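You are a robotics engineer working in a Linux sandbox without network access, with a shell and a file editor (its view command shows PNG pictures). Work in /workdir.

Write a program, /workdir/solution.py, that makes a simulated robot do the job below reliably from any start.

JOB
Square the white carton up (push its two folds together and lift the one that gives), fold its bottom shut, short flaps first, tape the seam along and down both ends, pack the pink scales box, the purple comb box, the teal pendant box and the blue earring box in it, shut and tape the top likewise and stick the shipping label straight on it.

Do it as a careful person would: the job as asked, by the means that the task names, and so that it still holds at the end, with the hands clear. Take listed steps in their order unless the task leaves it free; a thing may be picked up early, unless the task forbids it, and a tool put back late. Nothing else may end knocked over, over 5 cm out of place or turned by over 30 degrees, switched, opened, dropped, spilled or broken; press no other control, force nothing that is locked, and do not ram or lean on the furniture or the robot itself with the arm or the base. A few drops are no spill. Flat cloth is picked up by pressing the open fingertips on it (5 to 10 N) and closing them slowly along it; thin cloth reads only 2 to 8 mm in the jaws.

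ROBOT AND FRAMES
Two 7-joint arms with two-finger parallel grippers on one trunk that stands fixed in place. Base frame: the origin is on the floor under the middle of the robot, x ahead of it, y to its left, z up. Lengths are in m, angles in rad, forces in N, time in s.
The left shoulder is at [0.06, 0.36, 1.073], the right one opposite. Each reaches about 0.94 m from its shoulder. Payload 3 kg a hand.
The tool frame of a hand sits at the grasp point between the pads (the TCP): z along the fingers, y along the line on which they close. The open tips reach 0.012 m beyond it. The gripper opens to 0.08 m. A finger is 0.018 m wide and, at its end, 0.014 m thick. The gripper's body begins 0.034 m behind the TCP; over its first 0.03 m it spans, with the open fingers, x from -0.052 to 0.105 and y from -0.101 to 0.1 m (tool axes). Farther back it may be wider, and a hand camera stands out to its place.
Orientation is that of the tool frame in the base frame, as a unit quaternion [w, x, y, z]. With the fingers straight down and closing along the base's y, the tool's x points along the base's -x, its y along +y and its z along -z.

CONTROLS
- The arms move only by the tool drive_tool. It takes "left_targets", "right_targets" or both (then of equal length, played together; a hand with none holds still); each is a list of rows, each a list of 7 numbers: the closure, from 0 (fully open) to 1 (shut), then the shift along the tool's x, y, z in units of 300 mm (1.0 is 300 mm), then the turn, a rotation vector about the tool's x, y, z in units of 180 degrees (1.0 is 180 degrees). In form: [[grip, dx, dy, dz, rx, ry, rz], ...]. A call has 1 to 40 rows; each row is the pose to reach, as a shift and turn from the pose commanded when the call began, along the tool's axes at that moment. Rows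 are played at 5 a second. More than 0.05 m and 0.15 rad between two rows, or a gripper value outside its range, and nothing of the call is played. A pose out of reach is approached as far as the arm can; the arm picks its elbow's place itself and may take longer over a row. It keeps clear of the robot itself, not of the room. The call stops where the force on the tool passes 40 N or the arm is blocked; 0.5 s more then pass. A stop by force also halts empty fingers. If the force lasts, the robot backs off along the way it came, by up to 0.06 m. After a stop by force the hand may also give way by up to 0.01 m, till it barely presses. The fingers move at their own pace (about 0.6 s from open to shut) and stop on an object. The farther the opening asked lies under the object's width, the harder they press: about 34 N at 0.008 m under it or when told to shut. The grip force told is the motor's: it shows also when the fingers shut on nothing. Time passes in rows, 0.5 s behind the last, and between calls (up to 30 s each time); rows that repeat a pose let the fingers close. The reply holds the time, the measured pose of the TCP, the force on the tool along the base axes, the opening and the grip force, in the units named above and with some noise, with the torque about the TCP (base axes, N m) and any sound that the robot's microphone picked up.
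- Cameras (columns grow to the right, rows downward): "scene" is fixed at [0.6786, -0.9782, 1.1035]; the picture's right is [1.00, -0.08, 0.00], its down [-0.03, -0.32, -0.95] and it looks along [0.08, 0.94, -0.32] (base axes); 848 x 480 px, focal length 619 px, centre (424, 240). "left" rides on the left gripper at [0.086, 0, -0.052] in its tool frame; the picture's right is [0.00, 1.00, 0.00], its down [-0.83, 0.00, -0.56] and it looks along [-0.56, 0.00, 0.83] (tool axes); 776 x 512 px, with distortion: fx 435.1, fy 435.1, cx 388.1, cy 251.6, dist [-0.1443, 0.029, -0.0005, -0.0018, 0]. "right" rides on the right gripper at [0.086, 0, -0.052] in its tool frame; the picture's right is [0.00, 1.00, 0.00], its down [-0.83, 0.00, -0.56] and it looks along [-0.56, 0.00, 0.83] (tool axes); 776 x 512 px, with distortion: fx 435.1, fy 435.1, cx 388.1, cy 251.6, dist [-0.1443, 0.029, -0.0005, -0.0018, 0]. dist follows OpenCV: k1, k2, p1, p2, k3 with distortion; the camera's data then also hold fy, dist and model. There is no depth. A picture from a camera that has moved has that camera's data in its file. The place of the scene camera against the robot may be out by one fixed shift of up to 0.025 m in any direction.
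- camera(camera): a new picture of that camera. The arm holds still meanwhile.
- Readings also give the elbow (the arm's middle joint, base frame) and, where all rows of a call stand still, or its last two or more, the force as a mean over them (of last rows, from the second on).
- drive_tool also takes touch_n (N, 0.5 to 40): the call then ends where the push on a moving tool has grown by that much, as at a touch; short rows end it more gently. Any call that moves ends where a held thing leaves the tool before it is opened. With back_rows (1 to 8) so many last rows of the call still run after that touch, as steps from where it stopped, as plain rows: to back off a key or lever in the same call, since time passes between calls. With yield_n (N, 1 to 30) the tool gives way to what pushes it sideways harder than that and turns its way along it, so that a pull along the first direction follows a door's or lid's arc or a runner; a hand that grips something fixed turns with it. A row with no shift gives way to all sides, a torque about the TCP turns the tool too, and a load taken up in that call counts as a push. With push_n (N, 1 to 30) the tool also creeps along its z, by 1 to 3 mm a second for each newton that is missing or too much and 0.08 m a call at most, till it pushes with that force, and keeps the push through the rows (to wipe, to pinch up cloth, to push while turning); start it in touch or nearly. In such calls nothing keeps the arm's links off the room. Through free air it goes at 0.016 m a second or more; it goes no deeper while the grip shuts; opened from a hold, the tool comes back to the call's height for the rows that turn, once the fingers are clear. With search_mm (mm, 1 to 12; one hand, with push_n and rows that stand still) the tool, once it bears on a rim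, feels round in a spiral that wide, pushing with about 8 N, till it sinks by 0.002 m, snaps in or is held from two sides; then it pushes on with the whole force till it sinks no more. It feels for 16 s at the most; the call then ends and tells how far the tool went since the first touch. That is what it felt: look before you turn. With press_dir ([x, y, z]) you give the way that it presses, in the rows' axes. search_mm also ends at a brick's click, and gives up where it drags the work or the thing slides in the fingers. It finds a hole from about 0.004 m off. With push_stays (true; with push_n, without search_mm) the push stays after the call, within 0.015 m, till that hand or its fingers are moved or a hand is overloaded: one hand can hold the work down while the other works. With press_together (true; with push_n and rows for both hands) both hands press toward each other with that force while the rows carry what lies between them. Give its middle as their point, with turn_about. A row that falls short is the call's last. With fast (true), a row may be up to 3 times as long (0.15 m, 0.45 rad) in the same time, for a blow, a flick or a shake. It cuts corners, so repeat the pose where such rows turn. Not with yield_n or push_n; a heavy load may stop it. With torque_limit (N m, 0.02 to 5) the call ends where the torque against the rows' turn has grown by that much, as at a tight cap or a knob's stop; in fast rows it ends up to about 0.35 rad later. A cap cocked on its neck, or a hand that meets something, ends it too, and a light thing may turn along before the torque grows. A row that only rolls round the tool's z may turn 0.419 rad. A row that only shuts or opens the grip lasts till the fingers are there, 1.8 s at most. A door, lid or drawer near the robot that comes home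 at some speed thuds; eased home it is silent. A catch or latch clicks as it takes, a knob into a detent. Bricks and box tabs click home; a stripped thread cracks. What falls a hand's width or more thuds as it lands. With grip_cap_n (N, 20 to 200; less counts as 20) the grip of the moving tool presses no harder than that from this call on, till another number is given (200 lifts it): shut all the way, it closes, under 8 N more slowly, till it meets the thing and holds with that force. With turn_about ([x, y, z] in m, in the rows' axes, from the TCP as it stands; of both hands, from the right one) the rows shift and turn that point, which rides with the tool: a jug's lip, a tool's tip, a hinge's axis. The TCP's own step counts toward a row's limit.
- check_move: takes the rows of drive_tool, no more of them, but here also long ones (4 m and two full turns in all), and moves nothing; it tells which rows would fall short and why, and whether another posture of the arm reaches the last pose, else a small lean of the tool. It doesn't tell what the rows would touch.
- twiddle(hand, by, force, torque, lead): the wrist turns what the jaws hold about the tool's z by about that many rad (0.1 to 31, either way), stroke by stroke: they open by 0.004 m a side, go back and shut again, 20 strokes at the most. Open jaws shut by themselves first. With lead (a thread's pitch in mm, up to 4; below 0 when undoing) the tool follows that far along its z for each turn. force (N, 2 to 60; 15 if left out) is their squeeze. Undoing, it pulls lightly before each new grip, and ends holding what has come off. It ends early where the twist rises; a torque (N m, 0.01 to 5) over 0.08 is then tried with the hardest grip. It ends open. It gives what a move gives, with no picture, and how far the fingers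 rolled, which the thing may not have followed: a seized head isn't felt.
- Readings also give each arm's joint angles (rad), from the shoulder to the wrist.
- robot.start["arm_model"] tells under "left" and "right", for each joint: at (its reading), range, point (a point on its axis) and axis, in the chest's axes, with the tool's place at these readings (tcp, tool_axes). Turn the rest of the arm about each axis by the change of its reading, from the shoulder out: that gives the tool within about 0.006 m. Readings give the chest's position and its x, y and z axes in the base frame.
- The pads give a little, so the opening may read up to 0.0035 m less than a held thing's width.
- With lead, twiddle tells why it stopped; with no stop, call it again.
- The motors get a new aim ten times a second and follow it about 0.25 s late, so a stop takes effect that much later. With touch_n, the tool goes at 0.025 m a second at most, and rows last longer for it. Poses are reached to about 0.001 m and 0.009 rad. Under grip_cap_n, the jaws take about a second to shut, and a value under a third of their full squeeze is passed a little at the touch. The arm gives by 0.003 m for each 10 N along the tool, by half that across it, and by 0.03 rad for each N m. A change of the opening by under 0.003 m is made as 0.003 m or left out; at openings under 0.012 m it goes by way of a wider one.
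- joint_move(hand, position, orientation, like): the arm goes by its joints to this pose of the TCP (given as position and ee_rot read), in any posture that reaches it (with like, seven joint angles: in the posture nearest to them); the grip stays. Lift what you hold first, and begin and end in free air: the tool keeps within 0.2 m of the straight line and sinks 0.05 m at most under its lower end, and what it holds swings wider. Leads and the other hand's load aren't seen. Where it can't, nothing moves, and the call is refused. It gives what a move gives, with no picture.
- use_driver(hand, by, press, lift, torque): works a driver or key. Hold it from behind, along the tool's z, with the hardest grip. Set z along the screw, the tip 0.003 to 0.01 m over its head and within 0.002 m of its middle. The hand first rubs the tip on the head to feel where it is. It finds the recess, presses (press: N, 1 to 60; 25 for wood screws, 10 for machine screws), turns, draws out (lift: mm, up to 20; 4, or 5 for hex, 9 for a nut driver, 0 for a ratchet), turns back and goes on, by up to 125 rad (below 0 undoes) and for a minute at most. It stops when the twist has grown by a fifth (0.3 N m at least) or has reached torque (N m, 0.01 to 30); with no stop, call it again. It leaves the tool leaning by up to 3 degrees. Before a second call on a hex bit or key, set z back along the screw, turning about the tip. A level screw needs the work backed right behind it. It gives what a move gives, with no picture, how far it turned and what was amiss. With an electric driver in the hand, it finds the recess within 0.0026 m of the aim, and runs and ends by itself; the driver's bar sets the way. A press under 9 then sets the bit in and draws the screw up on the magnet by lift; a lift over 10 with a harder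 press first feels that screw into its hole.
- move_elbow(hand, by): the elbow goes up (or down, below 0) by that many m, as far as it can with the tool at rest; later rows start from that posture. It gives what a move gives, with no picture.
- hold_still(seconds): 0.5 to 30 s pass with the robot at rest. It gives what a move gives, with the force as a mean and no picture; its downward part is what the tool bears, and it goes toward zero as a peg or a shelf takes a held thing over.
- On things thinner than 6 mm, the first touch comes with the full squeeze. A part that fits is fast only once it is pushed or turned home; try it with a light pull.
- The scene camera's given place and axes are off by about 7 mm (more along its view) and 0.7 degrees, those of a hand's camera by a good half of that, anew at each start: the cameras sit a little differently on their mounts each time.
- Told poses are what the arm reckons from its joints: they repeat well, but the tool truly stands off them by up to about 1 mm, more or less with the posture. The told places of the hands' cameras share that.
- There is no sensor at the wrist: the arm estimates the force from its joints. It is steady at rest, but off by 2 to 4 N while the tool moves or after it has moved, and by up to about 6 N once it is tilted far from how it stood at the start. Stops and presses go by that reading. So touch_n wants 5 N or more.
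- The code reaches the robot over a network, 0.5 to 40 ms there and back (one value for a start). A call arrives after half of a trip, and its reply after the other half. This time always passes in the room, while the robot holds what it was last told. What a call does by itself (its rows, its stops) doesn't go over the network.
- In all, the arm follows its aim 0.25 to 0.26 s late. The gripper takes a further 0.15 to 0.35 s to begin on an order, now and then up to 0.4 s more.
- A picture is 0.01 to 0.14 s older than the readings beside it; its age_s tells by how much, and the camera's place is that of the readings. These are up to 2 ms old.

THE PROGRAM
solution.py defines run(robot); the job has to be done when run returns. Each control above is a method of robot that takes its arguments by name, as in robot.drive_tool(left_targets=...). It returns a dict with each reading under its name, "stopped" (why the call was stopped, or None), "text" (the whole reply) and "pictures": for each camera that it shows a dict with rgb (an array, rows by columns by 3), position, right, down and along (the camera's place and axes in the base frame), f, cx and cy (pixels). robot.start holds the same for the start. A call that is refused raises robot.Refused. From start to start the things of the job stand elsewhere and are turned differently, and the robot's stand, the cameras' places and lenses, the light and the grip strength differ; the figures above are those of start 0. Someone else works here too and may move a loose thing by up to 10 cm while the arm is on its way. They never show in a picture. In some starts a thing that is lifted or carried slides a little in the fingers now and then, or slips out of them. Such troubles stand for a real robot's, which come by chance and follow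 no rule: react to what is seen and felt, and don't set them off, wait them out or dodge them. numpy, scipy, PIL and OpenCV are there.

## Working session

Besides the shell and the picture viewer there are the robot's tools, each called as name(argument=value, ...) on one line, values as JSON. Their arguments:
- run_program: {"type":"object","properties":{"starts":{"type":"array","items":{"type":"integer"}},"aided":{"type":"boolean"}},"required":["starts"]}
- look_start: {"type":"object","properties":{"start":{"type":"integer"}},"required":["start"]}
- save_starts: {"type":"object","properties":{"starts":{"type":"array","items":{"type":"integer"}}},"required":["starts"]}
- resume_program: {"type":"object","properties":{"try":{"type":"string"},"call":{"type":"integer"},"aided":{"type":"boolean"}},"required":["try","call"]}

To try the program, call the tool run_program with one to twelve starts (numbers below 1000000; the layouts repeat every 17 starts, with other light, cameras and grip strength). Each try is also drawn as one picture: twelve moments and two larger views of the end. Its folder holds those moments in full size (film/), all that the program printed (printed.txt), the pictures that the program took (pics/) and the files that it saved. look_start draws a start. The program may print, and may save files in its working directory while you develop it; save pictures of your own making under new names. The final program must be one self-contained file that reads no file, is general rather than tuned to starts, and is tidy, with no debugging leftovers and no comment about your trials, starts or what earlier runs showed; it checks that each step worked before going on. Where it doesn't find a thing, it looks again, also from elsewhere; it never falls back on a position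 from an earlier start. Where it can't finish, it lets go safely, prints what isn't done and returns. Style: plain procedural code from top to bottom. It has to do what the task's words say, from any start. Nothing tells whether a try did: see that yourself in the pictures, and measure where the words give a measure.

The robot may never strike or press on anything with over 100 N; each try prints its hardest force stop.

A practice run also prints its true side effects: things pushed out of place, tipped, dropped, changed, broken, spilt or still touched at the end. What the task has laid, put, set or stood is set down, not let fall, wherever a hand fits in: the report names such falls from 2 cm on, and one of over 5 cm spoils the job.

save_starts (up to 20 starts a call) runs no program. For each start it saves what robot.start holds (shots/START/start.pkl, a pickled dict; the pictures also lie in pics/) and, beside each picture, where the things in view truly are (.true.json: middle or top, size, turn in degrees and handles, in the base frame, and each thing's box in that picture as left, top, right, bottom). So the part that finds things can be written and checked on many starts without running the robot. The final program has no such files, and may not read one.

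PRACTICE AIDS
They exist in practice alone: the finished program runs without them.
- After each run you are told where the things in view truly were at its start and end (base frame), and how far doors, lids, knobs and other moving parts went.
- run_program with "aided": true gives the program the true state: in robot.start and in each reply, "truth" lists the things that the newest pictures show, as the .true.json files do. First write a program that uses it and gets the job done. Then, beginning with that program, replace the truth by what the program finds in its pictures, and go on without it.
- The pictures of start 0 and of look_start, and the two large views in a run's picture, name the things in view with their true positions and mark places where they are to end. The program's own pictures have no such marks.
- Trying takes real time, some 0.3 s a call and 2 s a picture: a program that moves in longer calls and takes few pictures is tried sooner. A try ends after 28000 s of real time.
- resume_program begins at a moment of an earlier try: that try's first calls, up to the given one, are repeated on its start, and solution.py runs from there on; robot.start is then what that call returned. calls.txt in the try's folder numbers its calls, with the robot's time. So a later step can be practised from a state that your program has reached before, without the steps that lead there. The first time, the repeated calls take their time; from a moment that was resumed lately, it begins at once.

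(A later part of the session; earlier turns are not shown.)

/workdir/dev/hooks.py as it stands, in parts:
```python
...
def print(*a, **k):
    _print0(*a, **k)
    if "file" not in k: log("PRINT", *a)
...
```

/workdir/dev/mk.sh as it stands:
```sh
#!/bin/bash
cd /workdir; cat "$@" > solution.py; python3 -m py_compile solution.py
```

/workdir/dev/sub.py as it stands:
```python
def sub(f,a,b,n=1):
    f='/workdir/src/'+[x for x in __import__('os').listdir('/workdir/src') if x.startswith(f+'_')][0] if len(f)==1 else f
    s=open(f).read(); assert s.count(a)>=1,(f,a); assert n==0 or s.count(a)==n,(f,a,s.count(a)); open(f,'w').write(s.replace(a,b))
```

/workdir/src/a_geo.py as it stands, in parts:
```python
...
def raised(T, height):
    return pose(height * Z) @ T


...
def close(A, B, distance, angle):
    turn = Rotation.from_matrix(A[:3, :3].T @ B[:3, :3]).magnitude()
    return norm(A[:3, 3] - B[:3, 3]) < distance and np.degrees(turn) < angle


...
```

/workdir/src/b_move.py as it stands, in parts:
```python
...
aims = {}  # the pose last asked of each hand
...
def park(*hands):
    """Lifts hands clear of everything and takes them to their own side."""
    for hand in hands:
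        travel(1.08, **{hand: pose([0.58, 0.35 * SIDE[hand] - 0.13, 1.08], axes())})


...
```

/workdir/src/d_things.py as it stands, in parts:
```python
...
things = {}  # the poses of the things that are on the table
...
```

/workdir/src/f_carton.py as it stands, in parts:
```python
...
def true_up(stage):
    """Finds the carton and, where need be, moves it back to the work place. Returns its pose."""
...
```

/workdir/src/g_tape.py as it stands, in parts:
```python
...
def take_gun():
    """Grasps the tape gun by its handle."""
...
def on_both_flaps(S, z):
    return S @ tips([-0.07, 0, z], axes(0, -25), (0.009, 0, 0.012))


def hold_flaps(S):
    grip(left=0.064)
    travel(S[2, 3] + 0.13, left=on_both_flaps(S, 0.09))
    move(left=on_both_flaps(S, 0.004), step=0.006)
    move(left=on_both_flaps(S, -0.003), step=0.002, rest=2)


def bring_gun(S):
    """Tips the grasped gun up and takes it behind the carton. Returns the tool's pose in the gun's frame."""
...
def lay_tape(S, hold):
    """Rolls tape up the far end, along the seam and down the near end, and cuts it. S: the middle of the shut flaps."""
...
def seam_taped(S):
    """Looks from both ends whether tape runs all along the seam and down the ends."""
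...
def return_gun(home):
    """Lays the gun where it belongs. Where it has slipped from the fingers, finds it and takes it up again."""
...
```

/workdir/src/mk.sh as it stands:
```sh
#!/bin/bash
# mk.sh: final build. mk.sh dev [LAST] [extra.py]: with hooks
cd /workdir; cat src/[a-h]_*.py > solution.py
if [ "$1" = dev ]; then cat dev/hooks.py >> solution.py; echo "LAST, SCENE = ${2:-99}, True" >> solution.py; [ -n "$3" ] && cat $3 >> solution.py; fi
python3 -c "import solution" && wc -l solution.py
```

```bash
cd /workdir && cat src/c_vis.py src/d_things.py
```

```text
# ---------------------------------------------------------------- seeing

CAMERA = pose([0.0864, 0, -0.0522], rot(Y, -34.22) @ rot(Z, 90))
# Each hue begins at one colour and is full at another; colours are log(red / green), log(blue / green).
HUES = {"pink": ((0.09, 0.04), (0.23, 0.1)), "purple": ((0.105, 0.16), (0.27, 0.42)),
        "teal": ((0.12, -0.28), (-0.16, -0.19)), "blue": ((-0.08, 0.115), (-0.21, 0.3)),
        "brown": ((0.1, -0.2), (0.22, -0.44))}


def project(view, points):
    """The pixels (column, row) of points in the base frame; NaN behind the camera or far outside."""
    p = (points - view["eye"][:3, 3]) @ view["eye"][:3, :3]
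    depth = np.where(p[..., 2] > 0.01, p[..., 2], np.nan)
    x, y = p[..., 0] / depth, p[..., 1] / depth
    r2 = x * x + y * y
    k1, k2, p1, p2, k3 = view["dist"]
    k = np.where(r2 < 2.0, 1 + r2 * (k1 + r2 * (k2 + r2 * k3)), np.nan)
    return (view["cx"] + view["f"] * (x * k + 2 * p1 * x * y + p2 * (r2 + 2 * x * x)),
            view["cy"] + view["fy"] * (y * k + 2 * p2 * x * y + p1 * (r2 + 2 * y * y)))


def sample(view, layer, points):
    """A layer's values at the points; NaN outside the picture and behind the fingers."""
    u, v = np.nan_to_num(project(view, points), nan=-9.0)
    return map_coordinates(view[layer], [v, u], order=1, cval=np.nan)


def make_view(picture, opening, camera):
    """Turns a hand camera's picture into one layer per colour. The fingers' grey, as first seen, is the white."""
    view = {k: picture[k] for k in ("f", "fy", "cx", "cy", "dist")}
    told = pose(picture["position"], np.column_stack([picture[k] for k in ("right", "down", "along")]))
    view["tool"] = tool = told @ inv(CAMERA)
    view["eye"] = tool @ camera["mount"] @ CAMERA
    r, g, b = np.log(cv2.GaussianBlur(picture["rgb"].astype(np.float32), (0, 0), 0.8) + 4).transpose(2, 0, 1)
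    view.update(red=r - g, yellow=b - g, light=g)
    greys = apply(tool, [[0.0096, side * (opening / 2 + y), z] for side in (1, -1)
                         for y in (0.0105, 0.0115, 0.0125) for z in (-0.003, 0, 0.003)])
    u, v, light = (view[k] - camera.setdefault(k, np.nanmedian(sample(view, k, greys)))
                   for k in ("red", "yellow", "light"))
    fingers = np.zeros(g.shape, np.uint8)
    for side in (1, -1):
        corners = [[x, side * (opening / 2 + y), z] for x in (-0.011, 0.012)
                   for y, z in ((-0.002, 0.012), (0.016, 0.012), (-0.002, -0.04), (0.032, -0.03))]
        pixels = np.column_stack(project(view, apply(tool, corners)))
        cv2.fillConvexPoly(fingers, cv2.convexHull(np.int32(pixels[np.isfinite(pixels[:, 0])])), 1)
    hidden = np.where(fingers > 0, np.nan, 0)
    grey = np.clip(2 - np.hypot(u - 0.03, v + 0.04) / 0.1, 0, 1)
    view["pad"] = np.clip(np.median(g) + 0.3 - g, 0, 1)
    view["black"] = np.clip(-0.3 - light, 0, 0.7) / 0.7 + hidden
    view["white"] = grey * np.clip(light + 1.2, 0, 0.6) / 0.6 + hidden
    view["paper"] = grey * np.clip(light + 0.7, 0, 0.7) / 0.7 + hidden
    for name, (begin, full) in HUES.items():
        (a, b), du, dv = np.subtract(full, begin), u - begin[0], v - begin[1]
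        view[name] = np.clip((du * a + dv * b - 1.5 * abs(du * b - dv * a)) / (a * a + b * b), 0, 1) + hidden
    return view


def prism(colour, corners, bottom, top, spacing=0.008):
    """An upright prism as points on its edges, each with the normals of the two faces that meet there."""
    a = np.array([[x, y, 0.0] for x, y in corners])
    b = np.roll(a, -1, axis=0)
    normals = [unit(np.cross(q - p, Z)) for p, q in zip(a, b)]
    points = []
    for i, (p, q) in enumerate(zip(a, b)):
        for start, end, other in ((p + top * Z, q + top * Z, Z), (p + bottom * Z, q + bottom * Z, -Z),
                                  (p + bottom * Z, p + top * Z, normals[i - 1])):
            n = round(norm(end - start) / spacing)
            points += [(start + (k + 0.5) / n * (end - start), normals[i], other) for k in range(n)]
    return (colour, *np.array(points).transpose(1, 0, 2))


def block(colour, size, middle=(0, 0, 0), spacing=0.008):
    (x, y, z), (a, b, c) = middle, np.asarray(size) / 2
    return prism(colour, [(x - a, y - b), (x + a, y - b), (x + a, y + b), (x - a, y + b)], z - c, z + c, spacing)


def drum(colour, x, y, radius, bottom, top):
    angles = np.linspace(0, 2 * np.pi, 20, endpoint=False)
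    return prism(colour, np.column_stack([x + radius * np.cos(angles), y + radius * np.sin(angles)]), bottom, top,
                 min(0.008, radius / 2))


def contrast(views, model, poses, reach):
    """For each pose, from 0 to 1: how much of the model's colour ends just at its outline."""
    R, t = poses[:, :3, :3], poses[:, None, :3, 3]
    total = seen = outline = 0
    for view in views:
        eye = (view["eye"][:3, 3] - t) @ R
        for colour, points, first, second in model:
            rim = (((eye - points) * first).sum(2) > 0) != (((eye - points) * second).sum(2) > 0)
            out = reach * (first + second) / (1 + (first * second).sum(1, keepdims=True))
            inside, outside = (sample(view, colour, p @ R.transpose(0, 2, 1) + t) for p in (points - out, points + out))
            valid = rim & np.isfinite(inside - outside)
            total = total + np.where(valid, inside - outside, 0).sum(1)
            seen, outline = seen + valid.sum(1), outline + rim.sum(1)
    return total / np.maximum(seen, 0.6 * outline / len(views))


def refine(views, model, T, reach, free=(0, 1, 5)):
    """The pose near T whose outline fits best, and how well. free: shifts along and turns about T's axes."""
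    lever = max(norm(part[1], axis=1).max() for part in model)

    def moved(values):
        change = np.zeros(6)
        change[list(free)] = values
        return T @ pose(change[:3], Rotation.from_rotvec(change[3:] / lever).as_matrix())

    fine = max(0.0003, 0.003 * min(norm(view["eye"][:3, 3] - T[:3, 3]) for view in views))
    best = np.zeros(len(free))
    for reach in np.geomspace(reach, fine, 4):
        simplex = best + reach * np.vstack([np.zeros(len(free)), np.eye(len(free))])
        best = minimize(lambda v: -sum(contrast(views, model, moved(v)[None], reach * s)[0] for s in (0.5, 1)), best,
                        method="Nelder-Mead",
                        options=dict(initial_simplex=simplex, xatol=reach / 12, fatol=1, maxfev=60 * len(free))).x
    return moved(best), contrast(views, model, moved(best)[None], max(2 * fine, 0.002))[0]


def search(views, model, middle, radius, yaws, step):
    """The best upright pose of the model within radius of middle, and how well it fits."""
    colour, points = model[0][:2]
    anchor = points.mean(0)
    offsets = np.arange(-radius, radius + 1e-6, step)
    spots = np.array([middle + x * X + y * Y + anchor[2] * Z for x in offsets for y in offsets])
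    patch = np.array([[x, y, 0] for x in (-1, 0, 1) for y in (-1, 0, 1)]) * step * 1.5
    filled = np.max([np.nan_to_num(sample(view, colour, spots[:, None] + patch)).mean(1) for view in views], axis=0)
    spots = spots[(filled > 0.3) | (norm((spots - middle)[:, :2], axis=1) < 2 * step)]
    turns = [rot(Z, yaw) for yaw in yaws]
    poses = np.array([pose(spot - R @ anchor, R) for spot in spots for R in turns])
    thinned = [(part[0], *(a[::max(1, len(a) // 80)] for a in part[1:])) for part in model]
    scores = np.concatenate([contrast(views, thinned, poses[i:i + 2000], step) for i in range(0, len(poses), 2000)])
    fits = []
    for _ in range(3):
        T = poses[scores.argmax()]
        fits.append(refine(views, model, T, step))
        scores[(norm(poses[:, :3, 3] - T[:3, 3], axis=1) < 2.5 * step) & (poses[:, :3, 0] @ T[:3, 0] > 0.9)] = -1
    return max(fits, key=lambda fit: fit[1])


def calibrate(pictures, opening):
    """Finds how a hand's camera sits on its mount from the edges of the dark finger pads."""
    camera = {"mount": np.eye(4)}
    views = [make_view(picture, opening, camera) for picture in pictures]
    view = dict(views[0], pad=np.min([view["pad"] for view in views], axis=0))
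    edges = [(np.multiply([x, opening / 2 + y, z], [1, side, 1]), first, second)
             for side in (1, -1) for k in np.linspace(0, 1, 6)
             for x, y, z, first, second in ((0.0096, 0.003 + 0.004 * k, 0.0094, X, Z),
                                            (-0.008, 0.001 + 0.005 * k, -0.0056, -X, -Z),
                                            (0.0096, 0.0091, 0.012 * k - 0.0046, X, side * Y),
                                            (0.013 * k - 0.0062, 0.0083, -0.0056, -Z, side * Y))]
    pads = [("pad", *np.array(edges).transpose(1, 0, 2))]
    steps = np.arange(-0.0135, 0.014, 0.0015)
    poses = np.array([view["tool"] @ pose([x, y, z]) for x in steps for y in steps for z in steps])
    seen, _ = refine([view], pads, poses[contrast([view], pads, poses, 0.0015).argmax()], 0.0015, (0, 1, 2, 3))
    camera = {"mount": inv(seen) @ view["tool"]}
    make_view(pictures[0], opening, camera)
    return camera


# ---------------------------------------------------------------- the things on the table

TABLE = 0.74  # height of the table top
BOXES = {"pink": (0.1, 0.055, 0.032), "purple": (0.11, 0.05, 0.024), "teal": (0.07, 0.05, 0.028),
         "blue": (0.055, 0.05, 0.03)}

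# The carton's lowest and highest corner at each stage, from the middle of its walls.
SHAPES = {"flat": ([-0.136, -0.207, -0.007], [0.136, 0.207, 0.003]),
          "lying": ([-0.136, -0.0888, -0.1235], [0.136, 0.0888, 0.1235]),
          "standing": ([-0.1235, -0.0888, -0.136], [0.1235, 0.0888, 0.136]),
          "bottom up": ([-0.1235, -0.0888, -0.136], [0.1235, 0.0888, 0.0535]),
          "on end": ([-0.136, -0.0888, -0.1235], [0.0535, 0.0888, 0.1235]),
          "open": ([-0.1235, -0.0888, -0.052], [0.1235, 0.0888, 0.136]),
          "shut": ([-0.1235, -0.0888, -0.052], [0.1235, 0.0888, 0.0535])}

# What each thing looks like, and the room it takes as blocks (lowest and highest corner), in its own frame.
models = {name: [block(name, size)] for name, size in BOXES.items()}
models["gun"] = [drum("teal", 0.0345, 0.0092, 0.0365, 0.0259, 0.026),
                 block("teal", (0.121, 0.019, 0.032), (-0.092, -0.017, 0), 0.006)]
models["label"] = [block("paper", (0.114, 0.076, 0.0002), spacing=0.004),
                   block("black", (0.118, 0.12, 0.075), (0.03, 0, -0.0375), 0.016)]
solids = {name: [(-np.array(size) / 2, np.array(size) / 2)] for name, size in BOXES.items()}
solids["gun"] = [([-0.153, -0.028, -0.029], [-0.03, -0.005, 0.017]), ([-0.035, -0.045, -0.029], [0.09, 0.03, 0.029]),
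                 ([-0.002, 0.03, -0.029], [0.074, 0.063, 0.029]), ([0.09, -0.063, -0.029], [0.154, 0.03, 0.029])]
solids["label"] = [([-0.03, -0.06, -0.075], [0.09, 0.06, 0.002]), ([-0.057, -0.04, -0.004], [-0.03, 0.04, 0.002])]

things = {}  # the poses of the things that are on the table
cameras = {}


def look(hand):
    ask("camera", camera=hand)
    return make_view(latest["pictures"][hand], width(hand), cameras[hand])


def see(name, views, radius=0.13):
    """Looks for a thing around its last place. Notes its pose and returns True if it is there."""
    last = things[name]
    spread, step = {"gun": (180, 0.008), "label": (60, 0.008), "carton": (45, 0.012)}.get(name, (90, 0.008))
    best = search(views, models[name], last[:3, 3], radius, yaw_of(last) + np.arange(-spread, spread, 9), step)
    unmoved = refine(views, models[name], last, step / 2)
    found, fit = unmoved if unmoved[1] > max(0.45, best[1] - 0.1) else best
    if fit > 0.45:
        things[name] = found
    return fit > 0.45


def locate(name, hand, height=0.98):
    """Finds a thing from above its last place, else from places along the table."""
    x, y = things[name][:2, 3]
    spots = [(min(x - 0.02 - 0.8 * (height - 0.98), 0.74), y, height, 0.13)] + [(0.56, y + dy, 1.1, 0.45) for dy in (0, 0.18, -0.18)]
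    for x, y, z, radius in spots:
        spot = pose([x, y, z], axes())
        if reachable(hand, spot):
            travel(height, **{hand: spot})
            view = look(hand)
            if see(name, [view], radius):
                return view
    raise Trouble(f"the {name} {'box ' * (name in BOXES)}is not to be seen")


def shape_carton(stage, T):
    """Notes the carton's stage and place. Flaps are narrower than their walls; those on top are left out."""
    low, high = np.array(SHAPES[stage])
    colour, points, first, second = block("white", high - low, (low + high) / 2)
    along, up, top = {"flat": (1, 0, 1), "lying": (2, 0, 0.11), "on end": (2, 0, 0.11)}.get(stage, (0, 2, 0.048))
    points[abs(points[:, up]) > 0.054, along] *= 1 - 0.004 / high[along]
    if stage == "flat":  # it gapes a little toward its right fold
        points[:, 2] -= 0.02 * points[:, 1] * (points[:, 2] > -0.006)
    keep = points[:, 2] < top
    models["carton"] = [(colour, points[keep], first[keep], second[keep])]
    solids["carton"] = [(low, high)]
    things["carton"] = at_height(T, TABLE - low[2])


def locate_carton():
    """Both hands stand off at the erect carton's sides and look at it."""
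    for height, lean, radius in ((0.93, 85, 0.12), (1.05, 68, 0.25)):
        x, y = things["carton"][:2, 3]
        spots = {hand: pose([x, min(y + side * 0.28, 0.17), height], axes(side * 90, lean)) for hand, side in SIDE.items()}
        tuck_elbow(spots["left"])
        travel(0, **spots)
        views = [look(hand) for hand in HANDS]
        rough, _ = search(views, models["carton"], things["carton"][:3, 3], radius, np.arange(-45, 45, 9), 0.012)
        (left, left_fit), (right, right_fit) = (refine([view], models["carton"], rough, 0.01) for view in views)
        if min(left_fit, right_fit) > 0.4 and close(left, right, 0.035, 8):
            things["carton"] = between(left, right, 0.5)
            return things["carton"]
    raise Trouble("the carton does not have the shape it should")


def survey():
    """Calibrates the hand cameras and finds everything on the table."""
    pictures = {hand: [latest["pictures"][hand]] for hand in HANDS}
    for x, left, right in ((0.55, 0.3, -0.5), (0.62, 0.12, -0.26)):
        move(pose([x, left, 1.08], axes()), pose([x, right, 1.08], axes()), rest=1)
        for hand in HANDS:
            ask("camera", camera=hand)
            pictures[hand].append(latest["pictures"][hand])
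    views = {}
    for hand in HANDS:
        cameras[hand] = calibrate(pictures[hand], width(hand))
        views[hand] = [make_view(picture, width(hand), cameras[hand]) for picture in pictures[hand][1:]]
    shape_carton("flat", placed(0.7, -0.2, 0))
    things["gun"] = placed(0.75, -0.5, TABLE + 0.029)
    things["label"] = placed(0.8, 0.15, TABLE + 0.075)
    things.update({name: placed(0.72, 0.2, TABLE + size[2] / 2) for name, size in BOXES.items()})
    for name in things:
        hand = "right" if name in ("carton", "gun") else "left"
        if not see(name, views[hand], 0.3):
            locate(name, hand, 1.05)


# ---------------------------------------------------------------- keeping clear

def cloud(blocks, spacing=0.012):
    """Points that fill blocks."""
    return np.concatenate([np.stack(np.meshgrid(*[np.linspace(a, b, int((b - a) / spacing) + 2) for a, b in zip(*corners)]),
                                    axis=-1).reshape(-1, 3) for corners in blocks])


BODY = np.concatenate([cloud([([-0.025, -0.102, -0.11], [0.025, 0.102, -0.036]),
                              ([-0.052, -0.02, -0.098], [-0.025, 0.02, -0.058]),
                              ([0.025, -0.015, -0.072], [0.108, 0.015, -0.034])]),
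                       cloud([([-0.045, -0.045, -0.22], [0.045, 0.045, -0.11])], 0.025)])
FINGER = cloud([([-0.009, 0, -0.015], [0.009, 0.014, 0.012]), ([-0.01, 0, -0.036], [0.01, 0.026, -0.018])])


def hand_points(T, opening):
    finger = FINGER + opening / 2 * Y
    return apply(T, np.concatenate([BODY, finger, finger * [1, -1, 1]]))


def obstacles(*names):
    return [(things[name], low, high) for name in names for low, high in solids[name]]


def others(name):
    """All that stands on the table but one thing, and the board at the table's far side."""
    return obstacles(*(other for other in things if other != name)) + [(np.eye(4), [0.96, -0.45, 0], [2, 0.1, 2])]


def gap(points, blocks):
    """The least distance of points from blocks; below 0 where they reach into one."""
    least = np.inf
    for T, low, high in blocks:
        local = (points - T[:3, 3]) @ T[:3, :3]
        outside = np.maximum(low - local, local - high)
        least = min(least, (norm(np.maximum(outside, 0), axis=1) + np.minimum(outside.max(1), 0)).min())
    return least
```

```bash
cd /workdir && cat src/e_boxes.py src/f_carton.py; cat dev/hooks.py
```

```text
# ---------------------------------------------------------------- the boxes

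WORK = placed(0.645, -0.138, 0)  # where the erect carton stands: both hands reach all round it
CARRY = 0.98  # a height at which a held box passes over the open flaps

# The hand fits into the carton only across its middle, 0.028 m to one side, so the boxes are stacked there. For each:
# that side, where its middle goes across the carton, how high its bottom is, and how far above that it is held.
STACK = {"pink": (1, 0, 0.004, 0.023), "purple": (1, 0, 0.036, 0.016),
         "teal": (-1, -0.036, 0.06, 0.016), "blue": (1, 0.036, 0.06, 0.016)}


def box_grasp(name, B, blocks, room=0.006):
    """The grasp with the most room for the left hand on a box at B, or None. The wrist keeps off the open flaps."""
    side, across, _, hold = STACK[name]
    best = None
    for yaw in yaw_of(B) + np.arange(-360, 361, 180):
        T = tips([*B[:2, 3], TABLE + hold], axes(yaw), (0.028 - side * across, 0, 0))
        if -170 < yaw < 70 and T[1, 3] > WORK[1, 3] + 0.23 and reachable("left", T) and reachable("left", at_height(T, CARRY)):
            free = min(gap(hand_points(T, BOXES[name][1] + 0.016), blocks), 0.02 - abs(yaw - 60 * side) * 1e-5)
            if free > room:
                best, room = T, free
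    return best


def drag_path(name, keep_out, to_grasp):
    """Tool poses that slide a box under two fingertips out of keep_out and, if asked, to where it can be grasped."""
    B, blocks, outline = things[name], others(name), cloud(solids[name])
    x, y, z = B[:3, 3]
    length, _, height = BOXES[name]

    def is_free(T):
        points = hand_points(T, 0.02)
        return (-170 < np.degrees(to_numbers(T)[5]) < 70 and reachable("left", T)
                and min(gap(points, blocks), points[:, 2].min() - TABLE) > 0.008)

    spots = [(tilt, tips(apply(B, [end * (length / 2 - 0.022), 0, height / 2]), axes(yaw, lean) @ rot(X, tilt),
                         (-0.009 * np.sign(lean), 0.024 * np.sign(tilt), 0.012)))
             for lean, tilt in ((0, 0), (-15, 0), (20, 0), (-30, 0), (0, -15), (0, 15), (-25, -15), (-25, 15))
             for end in (0, -1, 1) for yaw in (0, -30, 30, -60, 60, -90, -120)]
    spots = [(tilt, T) for tilt, T in spots if is_free(T) and is_free(raised(T, 0.05))]
    shifts = np.arange(-0.2, 0.201, 0.02)
    changes = sorted(((dx, dy, turn) for dx in shifts for dy in shifts for turn in range(-60, 61, 30)),
                     key=lambda change: np.hypot(*change[:2]) + abs(change[2]) / 1500)
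    room = min(0.005, gap(apply(B, outline), blocks) - 0.001)
    for dx, dy, turn in changes:
        goal = placed(x + dx, y + dy, z, yaw_of(B) + turn)
        if x + dx < min(x, 0.62) or y + dy > max(y, 0.32) or gap(apply(goal, outline), blocks + keep_out) < 0.012:
            continue
        slides = [between(B, goal, share) for share in np.linspace(0, 1, 9)]
        if all(gap(apply(T, outline), blocks) > room for T in slides) and (
                not to_grasp or box_grasp(name, goal, blocks + keep_out, 0.012) is not None):
            for tilt, spot in spots:  # a tilted hand bears with one finger, which cannot turn the box
                path = [T @ inv(B) @ spot for T in slides]
                if not (tilt and turn) and all(map(is_free, path[::-1])):
                    return path
    return None


def next_drag(name, keep_out, to_grasp):
    """The box to slide, and its path: the given box if it can go, else the nearest one that can make way for it."""
    for wanted in sorted({True, to_grasp}, reverse=True):
        path = drag_path(name, keep_out, wanted)
        if path:
            return name, path
    around = [(pose(things[name][:3, 3]), [-0.11, -0.2, -1], [0.11, 0.16, 0.005])]
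    for other in sorted(set(BOXES) & set(things) - {name}, key=lambda other: norm((things[other] - things[name])[:2, 3])):
        path = gap(apply(things[other], cloud(solids[other])), around) < 0 and drag_path(other, keep_out + around, False)
        if path:
            return other, path
    raise Trouble(f"there is no room to take the {name} box")


def hover(name, hand, T, height):
    """Goes to T and looks again. True if the thing is still about where it was."""
    before = things[name]
    travel(height, **{hand: T})
    if see(name, [look(hand)]):
        return close(before, things[name], 0.008, 8)
    move(**{hand: at_height(T, height)})
    locate(name, hand, height)
    return False


def drag_box(name, path):
    before = things[name]
    grip(left=0.02)
    if not hover(name, "left", raised(path[0], 0.04), CARRY):
        return
    path = [pose(things[name][:3, 3] - before[:3, 3]) @ T for T in path]
    move(left=raised(path[0], 0.01), step=0.01, touch_n=6)
    if move(left=raised(path[0], -0.006), step=0.002, touch_n=5):
        height = aims["left"][2, 3] - 0.0025
        move(left=[at_height(T, height) for T in path], step=0.008, turn=0.06, rest=1)
        things[name] = path[-1] @ inv(path[0]) @ things[name]
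    move(left=raised(aims["left"], 0.05))
    locate(name, "left")


def clear_boxes(keep_out):
    """Slides the boxes out of the given blocks."""
    for _ in range(12):
        gaps = {name: gap(apply(things[name], cloud(solids[name])), keep_out) for name in BOXES}
        name = min(gaps, key=gaps.get)
        if gaps[name] > 0:
            return
        drag_box(*next_drag(name, keep_out, False))
    raise Trouble("the boxes are in the carton's way")


def pick_box(name):
    view = locate(name, "left")
    for other in set(BOXES) & set(things) - {name}:
        see(other, [view])
    for _ in range(10):
        grasp = box_grasp(name, things[name], others(name))
        if grasp is None:
            drag_box(*next_drag(name, [], True))
            continue
        before = things[name]
        grip(left=BOXES[name][1] + 0.016)
        if not hover(name, "left", raised(grasp, 0.045), CARRY):
            continue
        grasp = things[name] @ inv(before) @ grasp
        move(left=raised(grasp, 0.035))
        if not move(left=grasp, step=0.004, rest=1, touch_n=6):
            grip(left=0, grip_cap_n=20)
            if abs(width("left") - BOXES[name][1]) < 0.007:
                return
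            grip(left=0.07)
        locate(name, "left")
    raise Trouble(f"the {name} box could not be grasped")


def stow_box(name):
    """Carries the held box into the carton and sets it on the stack. Down on the floor, a tilt keeps the wrist clear."""
    side, _, bottom, hold = STACK[name]
    tilt = 7 if bottom < 0.01 else 0
    K, R = at_height(things["carton"], TABLE), rot(Y, tilt) @ axes(side * 90)
    travel(CARRY, left=at_height(K @ pose(0.028 * Y, R), CARRY))
    for _ in range(4):
        place = K @ pose([-0.001 * tilt, side * 0.028, bottom + hold + 0.0004 * tilt], R)
        move(left=at_height(place, CARRY - 0.02), rest=1)
        if not move(left=raised(place, 0.012), step=0.005, touch_n=9) or aims["left"][2, 3] < TABLE + 0.11:
            break
        # The camera is the first part to come down on a flap's edge; the hand's back meets the other flap later.
        K = K @ pose(0.005 * (-side if aims["left"][2, 3] > TABLE + 0.148 else side) * Y)
    else:
        raise Trouble("the hand does not fit into the carton")
    if aims["left"][2, 3] < place[2, 3] + 0.014:
        move(left=at_height(place, TABLE + 0.028), step=0.002, touch_n=5)
    grip(left=BOXES[name][1] + 0.012)
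    move(left=at_height(place, CARRY - 0.02), step=0.02)


def in_carton(name):
    """Looks into the open carton from above for a box's colour."""
    K = things["carton"]
    travel(CARRY - 0.02, left=at_height(K, CARRY) @ pose([0, 0, 0], axes(90 * STACK[name][0])))
    spots = apply(K, cloud([([-0.11, -0.075, 0], [0.11, 0.075, 0])], 0.005))
    return np.nansum(sample(look("left"), name, spots) > 0.5) > 30


def pack_boxes():
    true_up("open")
    park("right")
    for name in BOXES:
        for _ in range(6):
            try:
                pick_box(name)
                stow_box(name)
            except Slipped:
                grip(left=BOXES[name][1] + 0.012)
            things[name] = placed(*aims["left"][:2, 3], TABLE + BOXES[name][2] / 2)
            if in_carton(name):
                break
        else:
            raise Trouble(f"the {name} box could not be packed")
        del things[name]


# ---------------------------------------------------------------- squaring and turning the carton

def at_folds(F, left, right, leans=(8, -12), depths=(0.008, 0.008)):
    """Both hands' poses with the fingers' inner edges, so far from their tips, at points (y, z) over the table."""
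    return [at_height(F, TABLE) @ tips([0, *point], axes(side * 90, lean), (0.009, 0, 0.012 - depth))
            for side, point, lean, depth in zip((1, -1), (left, right), leans, depths)]


def squeeze():
    return (force("left")[1] - force("right")[1]) / 2


def locate_flat():
    y = things["carton"][1, 3]
    travel(1, **{hand: pose([0.6, y + side * 0.19, 1], axes()) for hand, side in SIDE.items()})
    if not see("carton", [look(hand) for hand in HANDS]):
        park("left")
        locate("carton", "right", 1.08)


def lay_out():
    """Slides the flat carton, and any box in its way, so that there is room at both folds and at the work place."""
    fixed, outline = obstacles("gun", "label"), cloud(solids["carton"], 0.02)

    def worth(F):
        hands = np.concatenate([hand_points(T, 0.05) for T in at_folds(F, (0.216, 0.01), (-0.216, 0.01))])
        points = np.concatenate([hands, apply(F, outline)])
        crowding = sum(max(F[1, 3] + 0.3 - things[name][1, 3], 0) for name in BOXES)
        return min(gap(points, fixed), 0.015) - 0.02 * crowding - 0.01 * abs(F[1, 3] - WORK[1, 3]) - 0.0005 * abs(yaw_of(F))

    for _ in range(4):
        F = things["carton"]
        goal = max((placed(WORK[0, 3], y, F[2, 3], yaw) for y in np.arange(-0.33, -0.1, 0.005) for yaw in (0, -5, 5)), key=worth)
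        clear_boxes([(goal, [-0.145, -0.21, -1], [0.145, 0.212, 0.01]), (goal, [-0.05, 0, -1], [0.05, 0.245, 0.01]),
                     (WORK, [-0.14, -0.1, 0], [0.24, 0.105, 0.93])])
        if close(F, goal, 0.008, 3):
            return
        grip(0.004, 0.004)
        pair = [tips(apply(F, [-0.02, side * 0.155, 0.011]), rot(Y, -12) @ axes(side * 58)) for side in (1, -1)]
        travel(0.92, left=raised(pair[0], 0.07), right=raised(pair[1], 0.07))
        for hand, T in zip(HANDS, pair):
            move(**{hand: raised(T, 0.008)}, step=0.006, touch_n=8)
            move(**{hand: raised(aims[hand], -0.02)}, step=0.002, touch_n=5)
        pair = [raised(aims[hand], -0.003) for hand in HANDS]
        move_both([pair] + [[between(F, goal, share) @ inv(F) @ T for T in pair] for share in np.linspace(0.1, 1, 10)],
                  step=0.006, turn=0.04, rest=1)
        things["carton"] = goal
        locate_flat()
    raise Trouble("the flat carton could not be laid out")


# While the carton opens, its bottom corner stays on the table and both folds rise. Each line gives:
# the slope of the long and of the short wall, the hands' leans, how far along its wall each hand is,
# how deep below the fingertips each bears, how far the corner has slid, and the slack at each hand.
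OPENING = np.array([[0, 0, 8, -12, 0.24, 0.17, 0.008, 0.008, 0, 0],
                    [0, 20, 8, -12, 0.24, 0.17, 0.008, 0.008, 0, 0],
                    [0, 33, 12, -8, 0.24, 0.17, 0.008, 0.008, 0, 0.001],
                    [15, 40, 25, 8, 0.24, 0.17, 0.008, 0.008, 0.015, 0.003],
                    [26, 54, 38, 15, 0.24, 0.17, 0.008, 0.008, 0.05, 0.002],
                    [34, 66, 52, 25, 0.24, 0.17, 0.008, 0.008, 0.09, 0.003],
                    [45, 72, 65, 40, 0.235, 0.17, 0.004, 0.004, 0.13, 0.004],
                    [57, 75, 75, 58, 0.225, 0.165, 0, 0, 0.13, 0.004],
                    [68, 45, 78, 58, 0.225, 0.165, 0, 0, 0.13, 0.004],
                    [70, 20, 78, 52, 0.225, 0.165, 0, 0, 0.13, 0.004]])


def heading(degrees):
    return np.array([np.cos(np.radians(degrees)), np.sin(np.radians(degrees))])


def open_tube(F, half):
    """With fingers pressing both folds, half from F, opens the carton past square and leaves it lying. False if it stays flat."""
    def pair(long, short, left_lean, right_lean, left, right, left_depth, right_depth, slid, slack):
        corner = np.array([half - 0.24 + slid, 0.009])
        return at_folds(F, corner + left * heading(long) + [slack, 0],
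                        corner + (right + 2 * half - 0.41) * heading(180 - short) - [slack, 0],
                        (left_lean, right_lean), (left_depth, right_depth))

    def follow(lines):
        move_both([pair(*line) for a, b in zip(lines, lines[1:]) for line in np.linspace(a, b, 13)[1:]], rest=2)

    def upright(slope, slack):
        left = np.array([half - 0.106, 0.009]) + 0.225 * heading(slope)
        return at_folds(F, left, left + (0.1775 + slack) * heading(slope + 90), (85, 85), (0, 0))

    before = squeeze()
    follow(OPENING[:3])
    if squeeze() > before + 6:
        follow(OPENING[2::-1])
        move(*at_folds(F, (0.215, 0.012), (-0.215, 0.012)), step=0.004)
        return False
    follow(OPENING[2:8])
    inward = 0.012 * unit(aims["right"][:3, 3] - aims["left"][:3, 3])
    move(pose(inward) @ aims["left"], pose(-inward) @ aims["right"], step=0.0015, touch_n=6)
    ask("hold_still", seconds=4)
    follow(OPENING[7:])
    move(right=pose(-0.03 * Y) @ aims["right"], step=0.005)
    move(right=upright(90, 0.03)[1])
    move(left=[upright(slope, 0)[0] for slope in np.linspace(70, 90, 11)], rest=2)
    move(right=upright(90, -0.001)[1], step=0.005, rest=2)
    move(*(pose(0.03 * side * Y) @ aims[hand] for hand, side in SIDE.items()), step=0.005, rest=2)
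    shape_carton("lying", F @ pose([0, half - 0.1945, 0]))
    return True


def press_folds():
    """Brings the fingers against both folds of the flat carton. Returns its pose and the folds' distance from its middle."""
    for _ in range(4):
        lay_out()
        F = things["carton"]
        grip(0.05, 0.05)
        left, right = at_folds(F, (0.215, 0.07), (-0.215, 0.07))
        tuck_elbow(left)
        travel(0.95, left=left, right=right)
        see("carton", [look(hand) for hand in HANDS])
        if close(F, things["carton"], 0.012, 4):
            if not (move(*at_folds(F, (0.215, 0.025), (-0.215, 0.025)), step=0.015, touch_n=8)
                    or move(*at_folds(F, (0.215, 0.01), (-0.215, 0.01)), step=0.004, rest=2, touch_n=8)):
                for half in np.arange(0.209, 0.194, -0.002):
                    move(*at_folds(F, (half, 0.01), (-half, 0.01)), rest=2)
                    if squeeze() > 7:
                        return F, half
        locate_flat()
    raise Trouble("the fingers do not meet the carton's folds")


def square_up():
    if not any(open_tube(*press_folds()) for _ in range(4)):
        raise Trouble("neither fold gives")
    locate_carton()
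    carry_carton("standing", WORK, 90, (0.05, 0), 90, 0.07)


def carry_carton(stage, goal, pitch, hold, lean, opening):
    """Presses the long walls between both hands and moves the carton to goal, just over the table, pitching it forward.

    stage is what it then is; hold (x, z) and lean say where and how the fingers then bear on it.
    """
    K, corners = things["carton"], cloud([SHAPES[stage]], 1)

    def pair(share, half, lift):
        T = between(K, goal, share) @ pose([0, 0, 0], rot(Y, pitch * (share - 1)))
        T = raised(T, TABLE + lift - apply(T, corners)[:, 2].min())
        return [T @ tips([hold[0], side * half, hold[1]], axes(side * 90, lean), (0.009 * (lean < 90), 0, 0.012))
                for side in (1, -1)]

    grip(opening, opening)
    move_both([pair(0, 0.15, 0.05), pair(0, 0.125, 0)])
    move(*pair(0, 0.096, 0), step=0.008, rest=2)
    for half in np.arange(0.087, 0.08, -0.001):
        move(*pair(0, half, 0.003), step=0.002, rest=2)
        if squeeze() > 8:
            break
    else:
        raise Trouble("the fingers do not meet the carton's walls")
    move_both([pair(share, half, 0.005) for share in np.linspace(0, 1, 25)], step=0.012, rest=2)
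    move(*pair(1, half, 0.002), step=0.003, rest=1)
    move(*pair(1, 0.11, 0.002), step=0.005, rest=1)
    move(*pair(1, 0.15, 0.05))
    shape_carton(stage, goal)


def true_up(stage):
    """Finds the carton and, where need be, moves it back to the work place. Returns its pose."""
    for _ in range(4):
        K = locate_carton()
        if close(at_height(K, 0), WORK, 0.008, 2.5):
            return K
        carry_carton(stage, WORK, 0, (0, 0.044), 77, 0.07)
    raise Trouble("the carton does not stay in its place")


def turn_over():
    shape_carton("bottom up", things["carton"])
    locate_carton()
    carry_carton("on end", pose(0.055 * X) @ WORK, 90, (0.02, 0.015), 90, 0.03)
    locate_carton()
    carry_carton("open", WORK, 90, (0.022, 0.044), 77, 0.07)


# ---------------------------------------------------------------- folding

def fold_short_flaps(C):
    """Bends both end flaps far in, each with one finger of an open hand, so that they stay flat. C: between the creases."""
    def pair(inward, z, lean, pitch):
        return [C @ tips([end * (0.1218 - inward), 0, z], rot(Y, -pitch * (end > 0)) @ axes(-90 * end, lean), (0, -0.054, 0.012))
                for end in (-1, 1)]

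    grip(0.08, 0.08)
    move(C @ pose([-0.18, 0.15, 0.15], axes(90, 30)), C @ pose([0.12, -0.16, 0.15], axes(-90, 30)))
    move(*pair(-0.015, 0.115, 20, 25))
    move(*pair(-0.015, 0.072, 20, 22), step=0.01)
    move_both([pair(0.005, 0.072, 20, 20), pair(0.02, 0.069, 20, 18), pair(0.032, 0.062, 20, 16), pair(0.042, 0.045, 20, 14),
               pair(0.042, 0.02, 18, 10)], step=0.005, rest=1)
    blocked = move_both([pair(0.04, 0, 16, 5), pair(0.038, -0.036, 15, 0), pair(0.028, -0.037, 15, 0)], step=0.003, touch_n=25)
    ask("hold_still", seconds=3)  # the creases take a set
    move_both([pair(0.038, -0.025, 15, 0), pair(0.04, 0.02, 16, 5), pair(0.042, 0.1, 20, 12)], step=0.008)
    move(C @ pose([-0.15, 0.14, 0.13], axes(90, 40)), C @ pose([0.1, -0.14, 0.13], axes(-90, 40)))
    return not blocked


def fold_long_flaps(C):
    """Bends both long flaps down flat and lets them spring back half way. False if they jam."""
    def pair(angle, off):
        radius, lean = 0.065 - angle * 0.0001, 65 - 0.1 * max(angle - 45, 0)
        y, z = [0.0868, 0.001] + radius * heading(90 + angle) + (0.0108 + off) * heading(angle)
        return [C @ tips([-0.025 * side, side * y, z], axes(side * 90, lean), (0, 0, 0.005)) for side in (1, -1)]

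    grip(0.05, 0.05)
    move_both([pair(0, 0.03), pair(0, 0.008)], rest=1)
    reached = 0
    for angle in (45, 90):
        if move_both([pair(a, 0) for a in np.linspace(reached, angle, 12)], rest=3, touch_n=20):
            break
        reached = angle
    move_both([pair(a, 0.003) for a in np.linspace(reached, 0, 12)])
    return reached == 90


def spread_long_flaps(C):
    """Bends both long flaps back upright, so that the hands fit between them again."""
    grip(0.02, 0.02)
    for y, z, step in ((0.13, 0.15, 0.04), (0.045, 0.12, 0.04), (0.045, 0.068, 0.01), (0.09, 0.068, 0.005), (0.075, 0.15, 0.01)):
        move(*(C @ tips([-0.03 * side, side * y, z], axes(side * 90, 35)) for side in (1, -1)), step=step, rest=2)


def fold_flaps(stage):
    for attempt in range(3):
        if attempt:
            spread_long_flaps(raised(true_up(stage), 0.0505))
        C = raised(true_up(stage), 0.0505)
        if fold_short_flaps(C) and fold_long_flaps(C):
            return
    raise Trouble("the flaps do not fold down")


# ======================= development hooks =======================
import sys, json, pickle, glob, time, traceback
LOG = open("log.txt", "w"); CK = open("ck.pkl", "wb"); D = {"n": 0, "calls": 0, "T": {}, "last": {}}
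NAMES = {"pink": "pink scales box", "purple": "purple comb box", "teal": "teal pendant box", "blue": "blue earring box", "gun": "teal tape gun", "label": "shipping label"}
def log(*a): print(*a, file=LOG, flush=True)
def where():
    f = sys._getframe(2); out = []
    while f and f.f_code.co_name != "run":
        if f.f_code.co_name not in ("ask", "drive", "move", "move_both", "<listcomp>", "<lambda>", "<dictcomp>", "<genexpr>", "_ask", "_see", "_look", "_wrapped"): out.append(f)
        f = f.f_back
    return "/".join(g.f_code.co_name for g in out[:2][::-1]) + ":%d" % (out[0].f_lineno if out else 0)
def carton_text(T):
    c = T.get("white carton")
    return "" if not c else "C%s y%s t%s %s" % (c["centre"], c["yaw"], c["tilt"], " ".join("%s=%d" % ("".join(w[0].upper() if w == "back" else w[0] for w in k.split()[2:4]), round(t["now"])) for k, t in sorted(T.items()) if "now" in t and abs(t["now"]) > 1.5 and k.split()[2:4] not in (["back", "wall"], ["right", "wall"])))
def truth_changes():
    T = D["T"] = {t["name"]: t for t in latest.get("truth") or []}; out = []
    now = {"carton": carton_text(T), **{k: "%s%s y%s t%s" % (k, T[n]["centre"], T[n]["yaw"], T[n]["tilt"]) for k, n in NAMES.items() if n in T}}
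    for k, s in now.items():
        if s and D["last"].get(k) != s: out.append(s); D["last"][k] = s
    return "; ".join(out).replace(", ", " ").replace(" 0.", " .").replace("[0.", "[.").replace("-0.", "-.")
_ask0, _see0, _look0 = ask, see, look
def _ask(control, **a):
    D["calls"] += 1
    try: _ask0(control, **a)
    except Trouble as e: log("REFUSED", where(), e); raise
    ch = truth_changes()
    if control != "camera":
        hs = [h for h in HANDS if h + "_targets" in a] or HANDS
        extra = [l[:140] for l in latest["text"].split("\n") if not l.startswith(("left_", "right_", "chest", "t:", "truth", "left joints", "right joints")) and l.strip()]
        extra = ["TOUCH" if "as much as was asked" in l else l for l in extra]
        log("%d t%.0f %s" % (D["calls"], latest["t"], where()), *["%s%s F%s T%.2f w%.1f e%.0f,%.0f" % (h[0], np.round(np.array(latest[h + "_position"]) * 1000).astype(int).tolist(), np.round(force(h)).astype(int).tolist(), latest[h + "_wrist_torque"][1], width(h) * 1000, latest[h + "_elbow"][1] * 100, latest[h + "_elbow"][2] * 100) for h in hs], *extra)
    if ch: log("     =", ch)
def _see(name, views, radius=0.13):
    t0 = time.process_time(); ok = _see0(name, views, radius); T = things[name]; t = D["T"].get(NAMES.get(name)); err = ""
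    if t: err = "err %s %.0f" % (np.round((T[:3, 3] - t["centre"]) * 1000).astype(int), (yaw_of(T) - t["yaw"] + 45) % 90 - 45)
    log("   see", name, ok, "%.2f" % D.get("fit", 0), T[:2, 3].round(4), "%.1f" % yaw_of(T), err, "%.1fs" % (time.process_time() - t0))
    return ok
_search0 = search
def search(*a):
    r = _search0(*a); D["fit"] = r[1]; return r
def snap(cam, tag=""):
    ask("camera", camera=cam); keep(cam, tag)
def keep(cam, tag):
    D["n"] += 1; p = latest["pictures"][cam]; nm = "v%03d_%s_%s" % (D["n"], cam, tag)
    cv2.imwrite(nm + ".png", p["rgb"][..., ::-1])
    json.dump({**{k: np.asarray(v).tolist() for k, v in p.items() if k != "rgb"}, "truth": latest.get("truth"), "hands": {h: tool(h).tolist() for h in HANDS}, "opening": width(cam) if cam in HANDS else 0, "things": {k: v.tolist() for k, v in things.items()}, "camera": {k: np.asarray(v).tolist() for k, v in cameras.get(cam, {}).items()}}, open(nm + ".json", "w"))
    log("   pic", nm)
def _look(hand):
    v = _look0(hand); keep(hand, where().split("/")[-1].split(":")[0]); return v
_refine0 = refine
def refine(views, model, *a):
    r = _refine0(views, model, *a)
    if sys._getframe(1).f_code.co_name == "<genexpr>": log("   fit %.2f" % r[1], r[0][:2, 3].round(4), "%.1f" % yaw_of(r[0]))
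    return r
_print0 = print
def print(*a, **k):
    _print0(*a, **k)
    if "file" not in k: log("PRINT", *a)
_lc0 = locate_carton
def locate_carton():
    K = _lc0(); T = D["T"]; log("   carton seen", K[:2, 3].round(4), "%.1f" % yaw_of(K)); return K
_sh0 = see_handle
def see_handle():
    r = _sh0(); g = D["T"].get("teal tape gun"); log("   handle", (r[0][:3, 3] * 1000).round(), r[0][2, 0].round(3), "plate %.0f" % (r[1] * 1000), g and (apply(inv(tool("right")), g["centre"]) * 1000).round()); return r
ask, see, look = _ask, _see, _look
STATE = ("aims", "jaws", "things", "cameras", "models", "solids")
def run(robot):
    latest.update(robot.start, robot=robot); first = 0; t0 = time.time()
    for hand in HANDS: aims[hand], jaws[hand] = tool(hand), 0.08
    if latest["t"] > 0:
        best = None
        for f in sorted(glob.glob("/workdir/runs/*/ck.pkl")):
            with open(f, "rb") as fh:
                while True:
                    try: e = pickle.load(fh)
                    except Exception: break
                    if abs(e["t"] - latest["t"]) < 20 and np.abs(np.array(e["at"]) - [latest[h + "_position"] for h in HANDS]).max() < 0.002 and (best is None or abs(e["t"] - latest["t"]) <= abs(best["t"] - latest["t"])): best = e
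        first = best["step"]; D["calls"] = best["calls"]
        for k in STATE:
            if k in best: globals()[k].update(best[k])
    for number, (name, step) in list(enumerate(STEPS))[first:LAST]:
        pickle.dump({"step": number, "t": latest["t"], "calls": D["calls"], "at": [latest[h + "_position"] for h in HANDS], **{k: globals()[k] for k in STATE}}, CK); CK.flush()
        log("#### STEP %d %s at call %d t%.0f real %.0f" % (number, name, D["calls"], latest["t"], time.time() - t0))
        try:
            if number and SCENE: snap("scene", "step%d" % number)
            step()
        except Trouble as trouble:
            log("TROUBLE", trouble, [(f.name, f.lineno) for f in traceback.extract_tb(trouble.__traceback__)][1:]); log([latest[h + "_joint angles"] for h in HANDS], [latest[h + "_elbow"] for h in HANDS]); print("TROUBLE", name, trouble)
            snap("scene", "trouble"); snap("left", "trouble"); snap("right", "trouble"); return
    snap("scene", "end"); log("DONE real %.0f" % (time.time() - t0))
```

```bash
cd /workdir && PYTHONPATH=dev python3 - <<'E'
from sub import sub
sub('g', '''    for _ in range(4):
        hold_flaps(S)
        for _ in range(8):
            take_gun()
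            home, hold = things["gun"] if home is None else home, None
            try:
                hold = bring_gun(S)
                lay_tape(S, hold)
            except Trouble as trouble:
                print(f"Laying the gun down, because {trouble}.")
            return_gun(home)
            if hold is not None:
                break
        park("left")
        S = raised(true_up(stage), 0.0535)
        if seam_taped(S):
            return
''', '''    for _ in range(12):
        if not close(aims["left"], on_both_flaps(S, 0), 0.005, 2):
            hold_flaps(S)
        take_gun()
        home, hold = things["gun"] if home is None else home, None
        try:
            hold = bring_gun(S)
            lay_tape(S, hold)
        except Trouble as trouble:
            print(f"Laying the gun down, because {trouble}.")
        return_gun(home)
        if hold is not None:
            park("left")
            S = raised(true_up(stage), 0.0535)
            if seam_taped(S):
                return
''')
sub('g', "np.mean(part > 0.3) > 0.85", "np.mean(part > 0.3) > 0.7")
E
src/mk.sh dev; cat dev/sum.sh; cat dev/tp.sh
```

```text
1355 solution.py
#!/bin/bash
# sum.sh RUN: one block per start: prints, stops, end
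cd /workdir; for d in $(ls -d runs/$1_* | sort -V); do echo "== $d $(grep -E '^[0-9]+ t' $d/log.txt | tail -1 | cut -d' ' -f1,2) $(grep -E '^DONE' $d/log.txt)"; grep -E "PRINT|left the tool|passed its lim|REFUSED|blocked|thud|crack" $d/log.txt | sed -E 's/ [lr]\[.* e-?[0-9]+,[0-9]+//; s/; the commanded.*//' | cut -c1-${W:-170} | uniq -c; grep -a -A30 Traceback $d/printed.txt | tail -4; done
#!/bin/bash
# tp.sh DIR [from] [to]: compact taping log
grep -E "roll|PRINT|handle|STEP|TROUBLE|heard|lay_tape" /workdir/runs/$1/log.txt | grep -v "pic v" | sed -E 's/ t[0-9]+ / /; s/\/roll:[0-9]+//; s/ e-?[0-9]+,[0-9]+//; s/roll_on_end/end/; s/press_top/top/; s/tape_seam\///; s/heard: //; s/, /,/g' | cut -c1-110 | awk -v a=${2:-0} -v b=${3:-9999} '{if ($1+0>0) n=$1+0} n>=a && n<=b'
```

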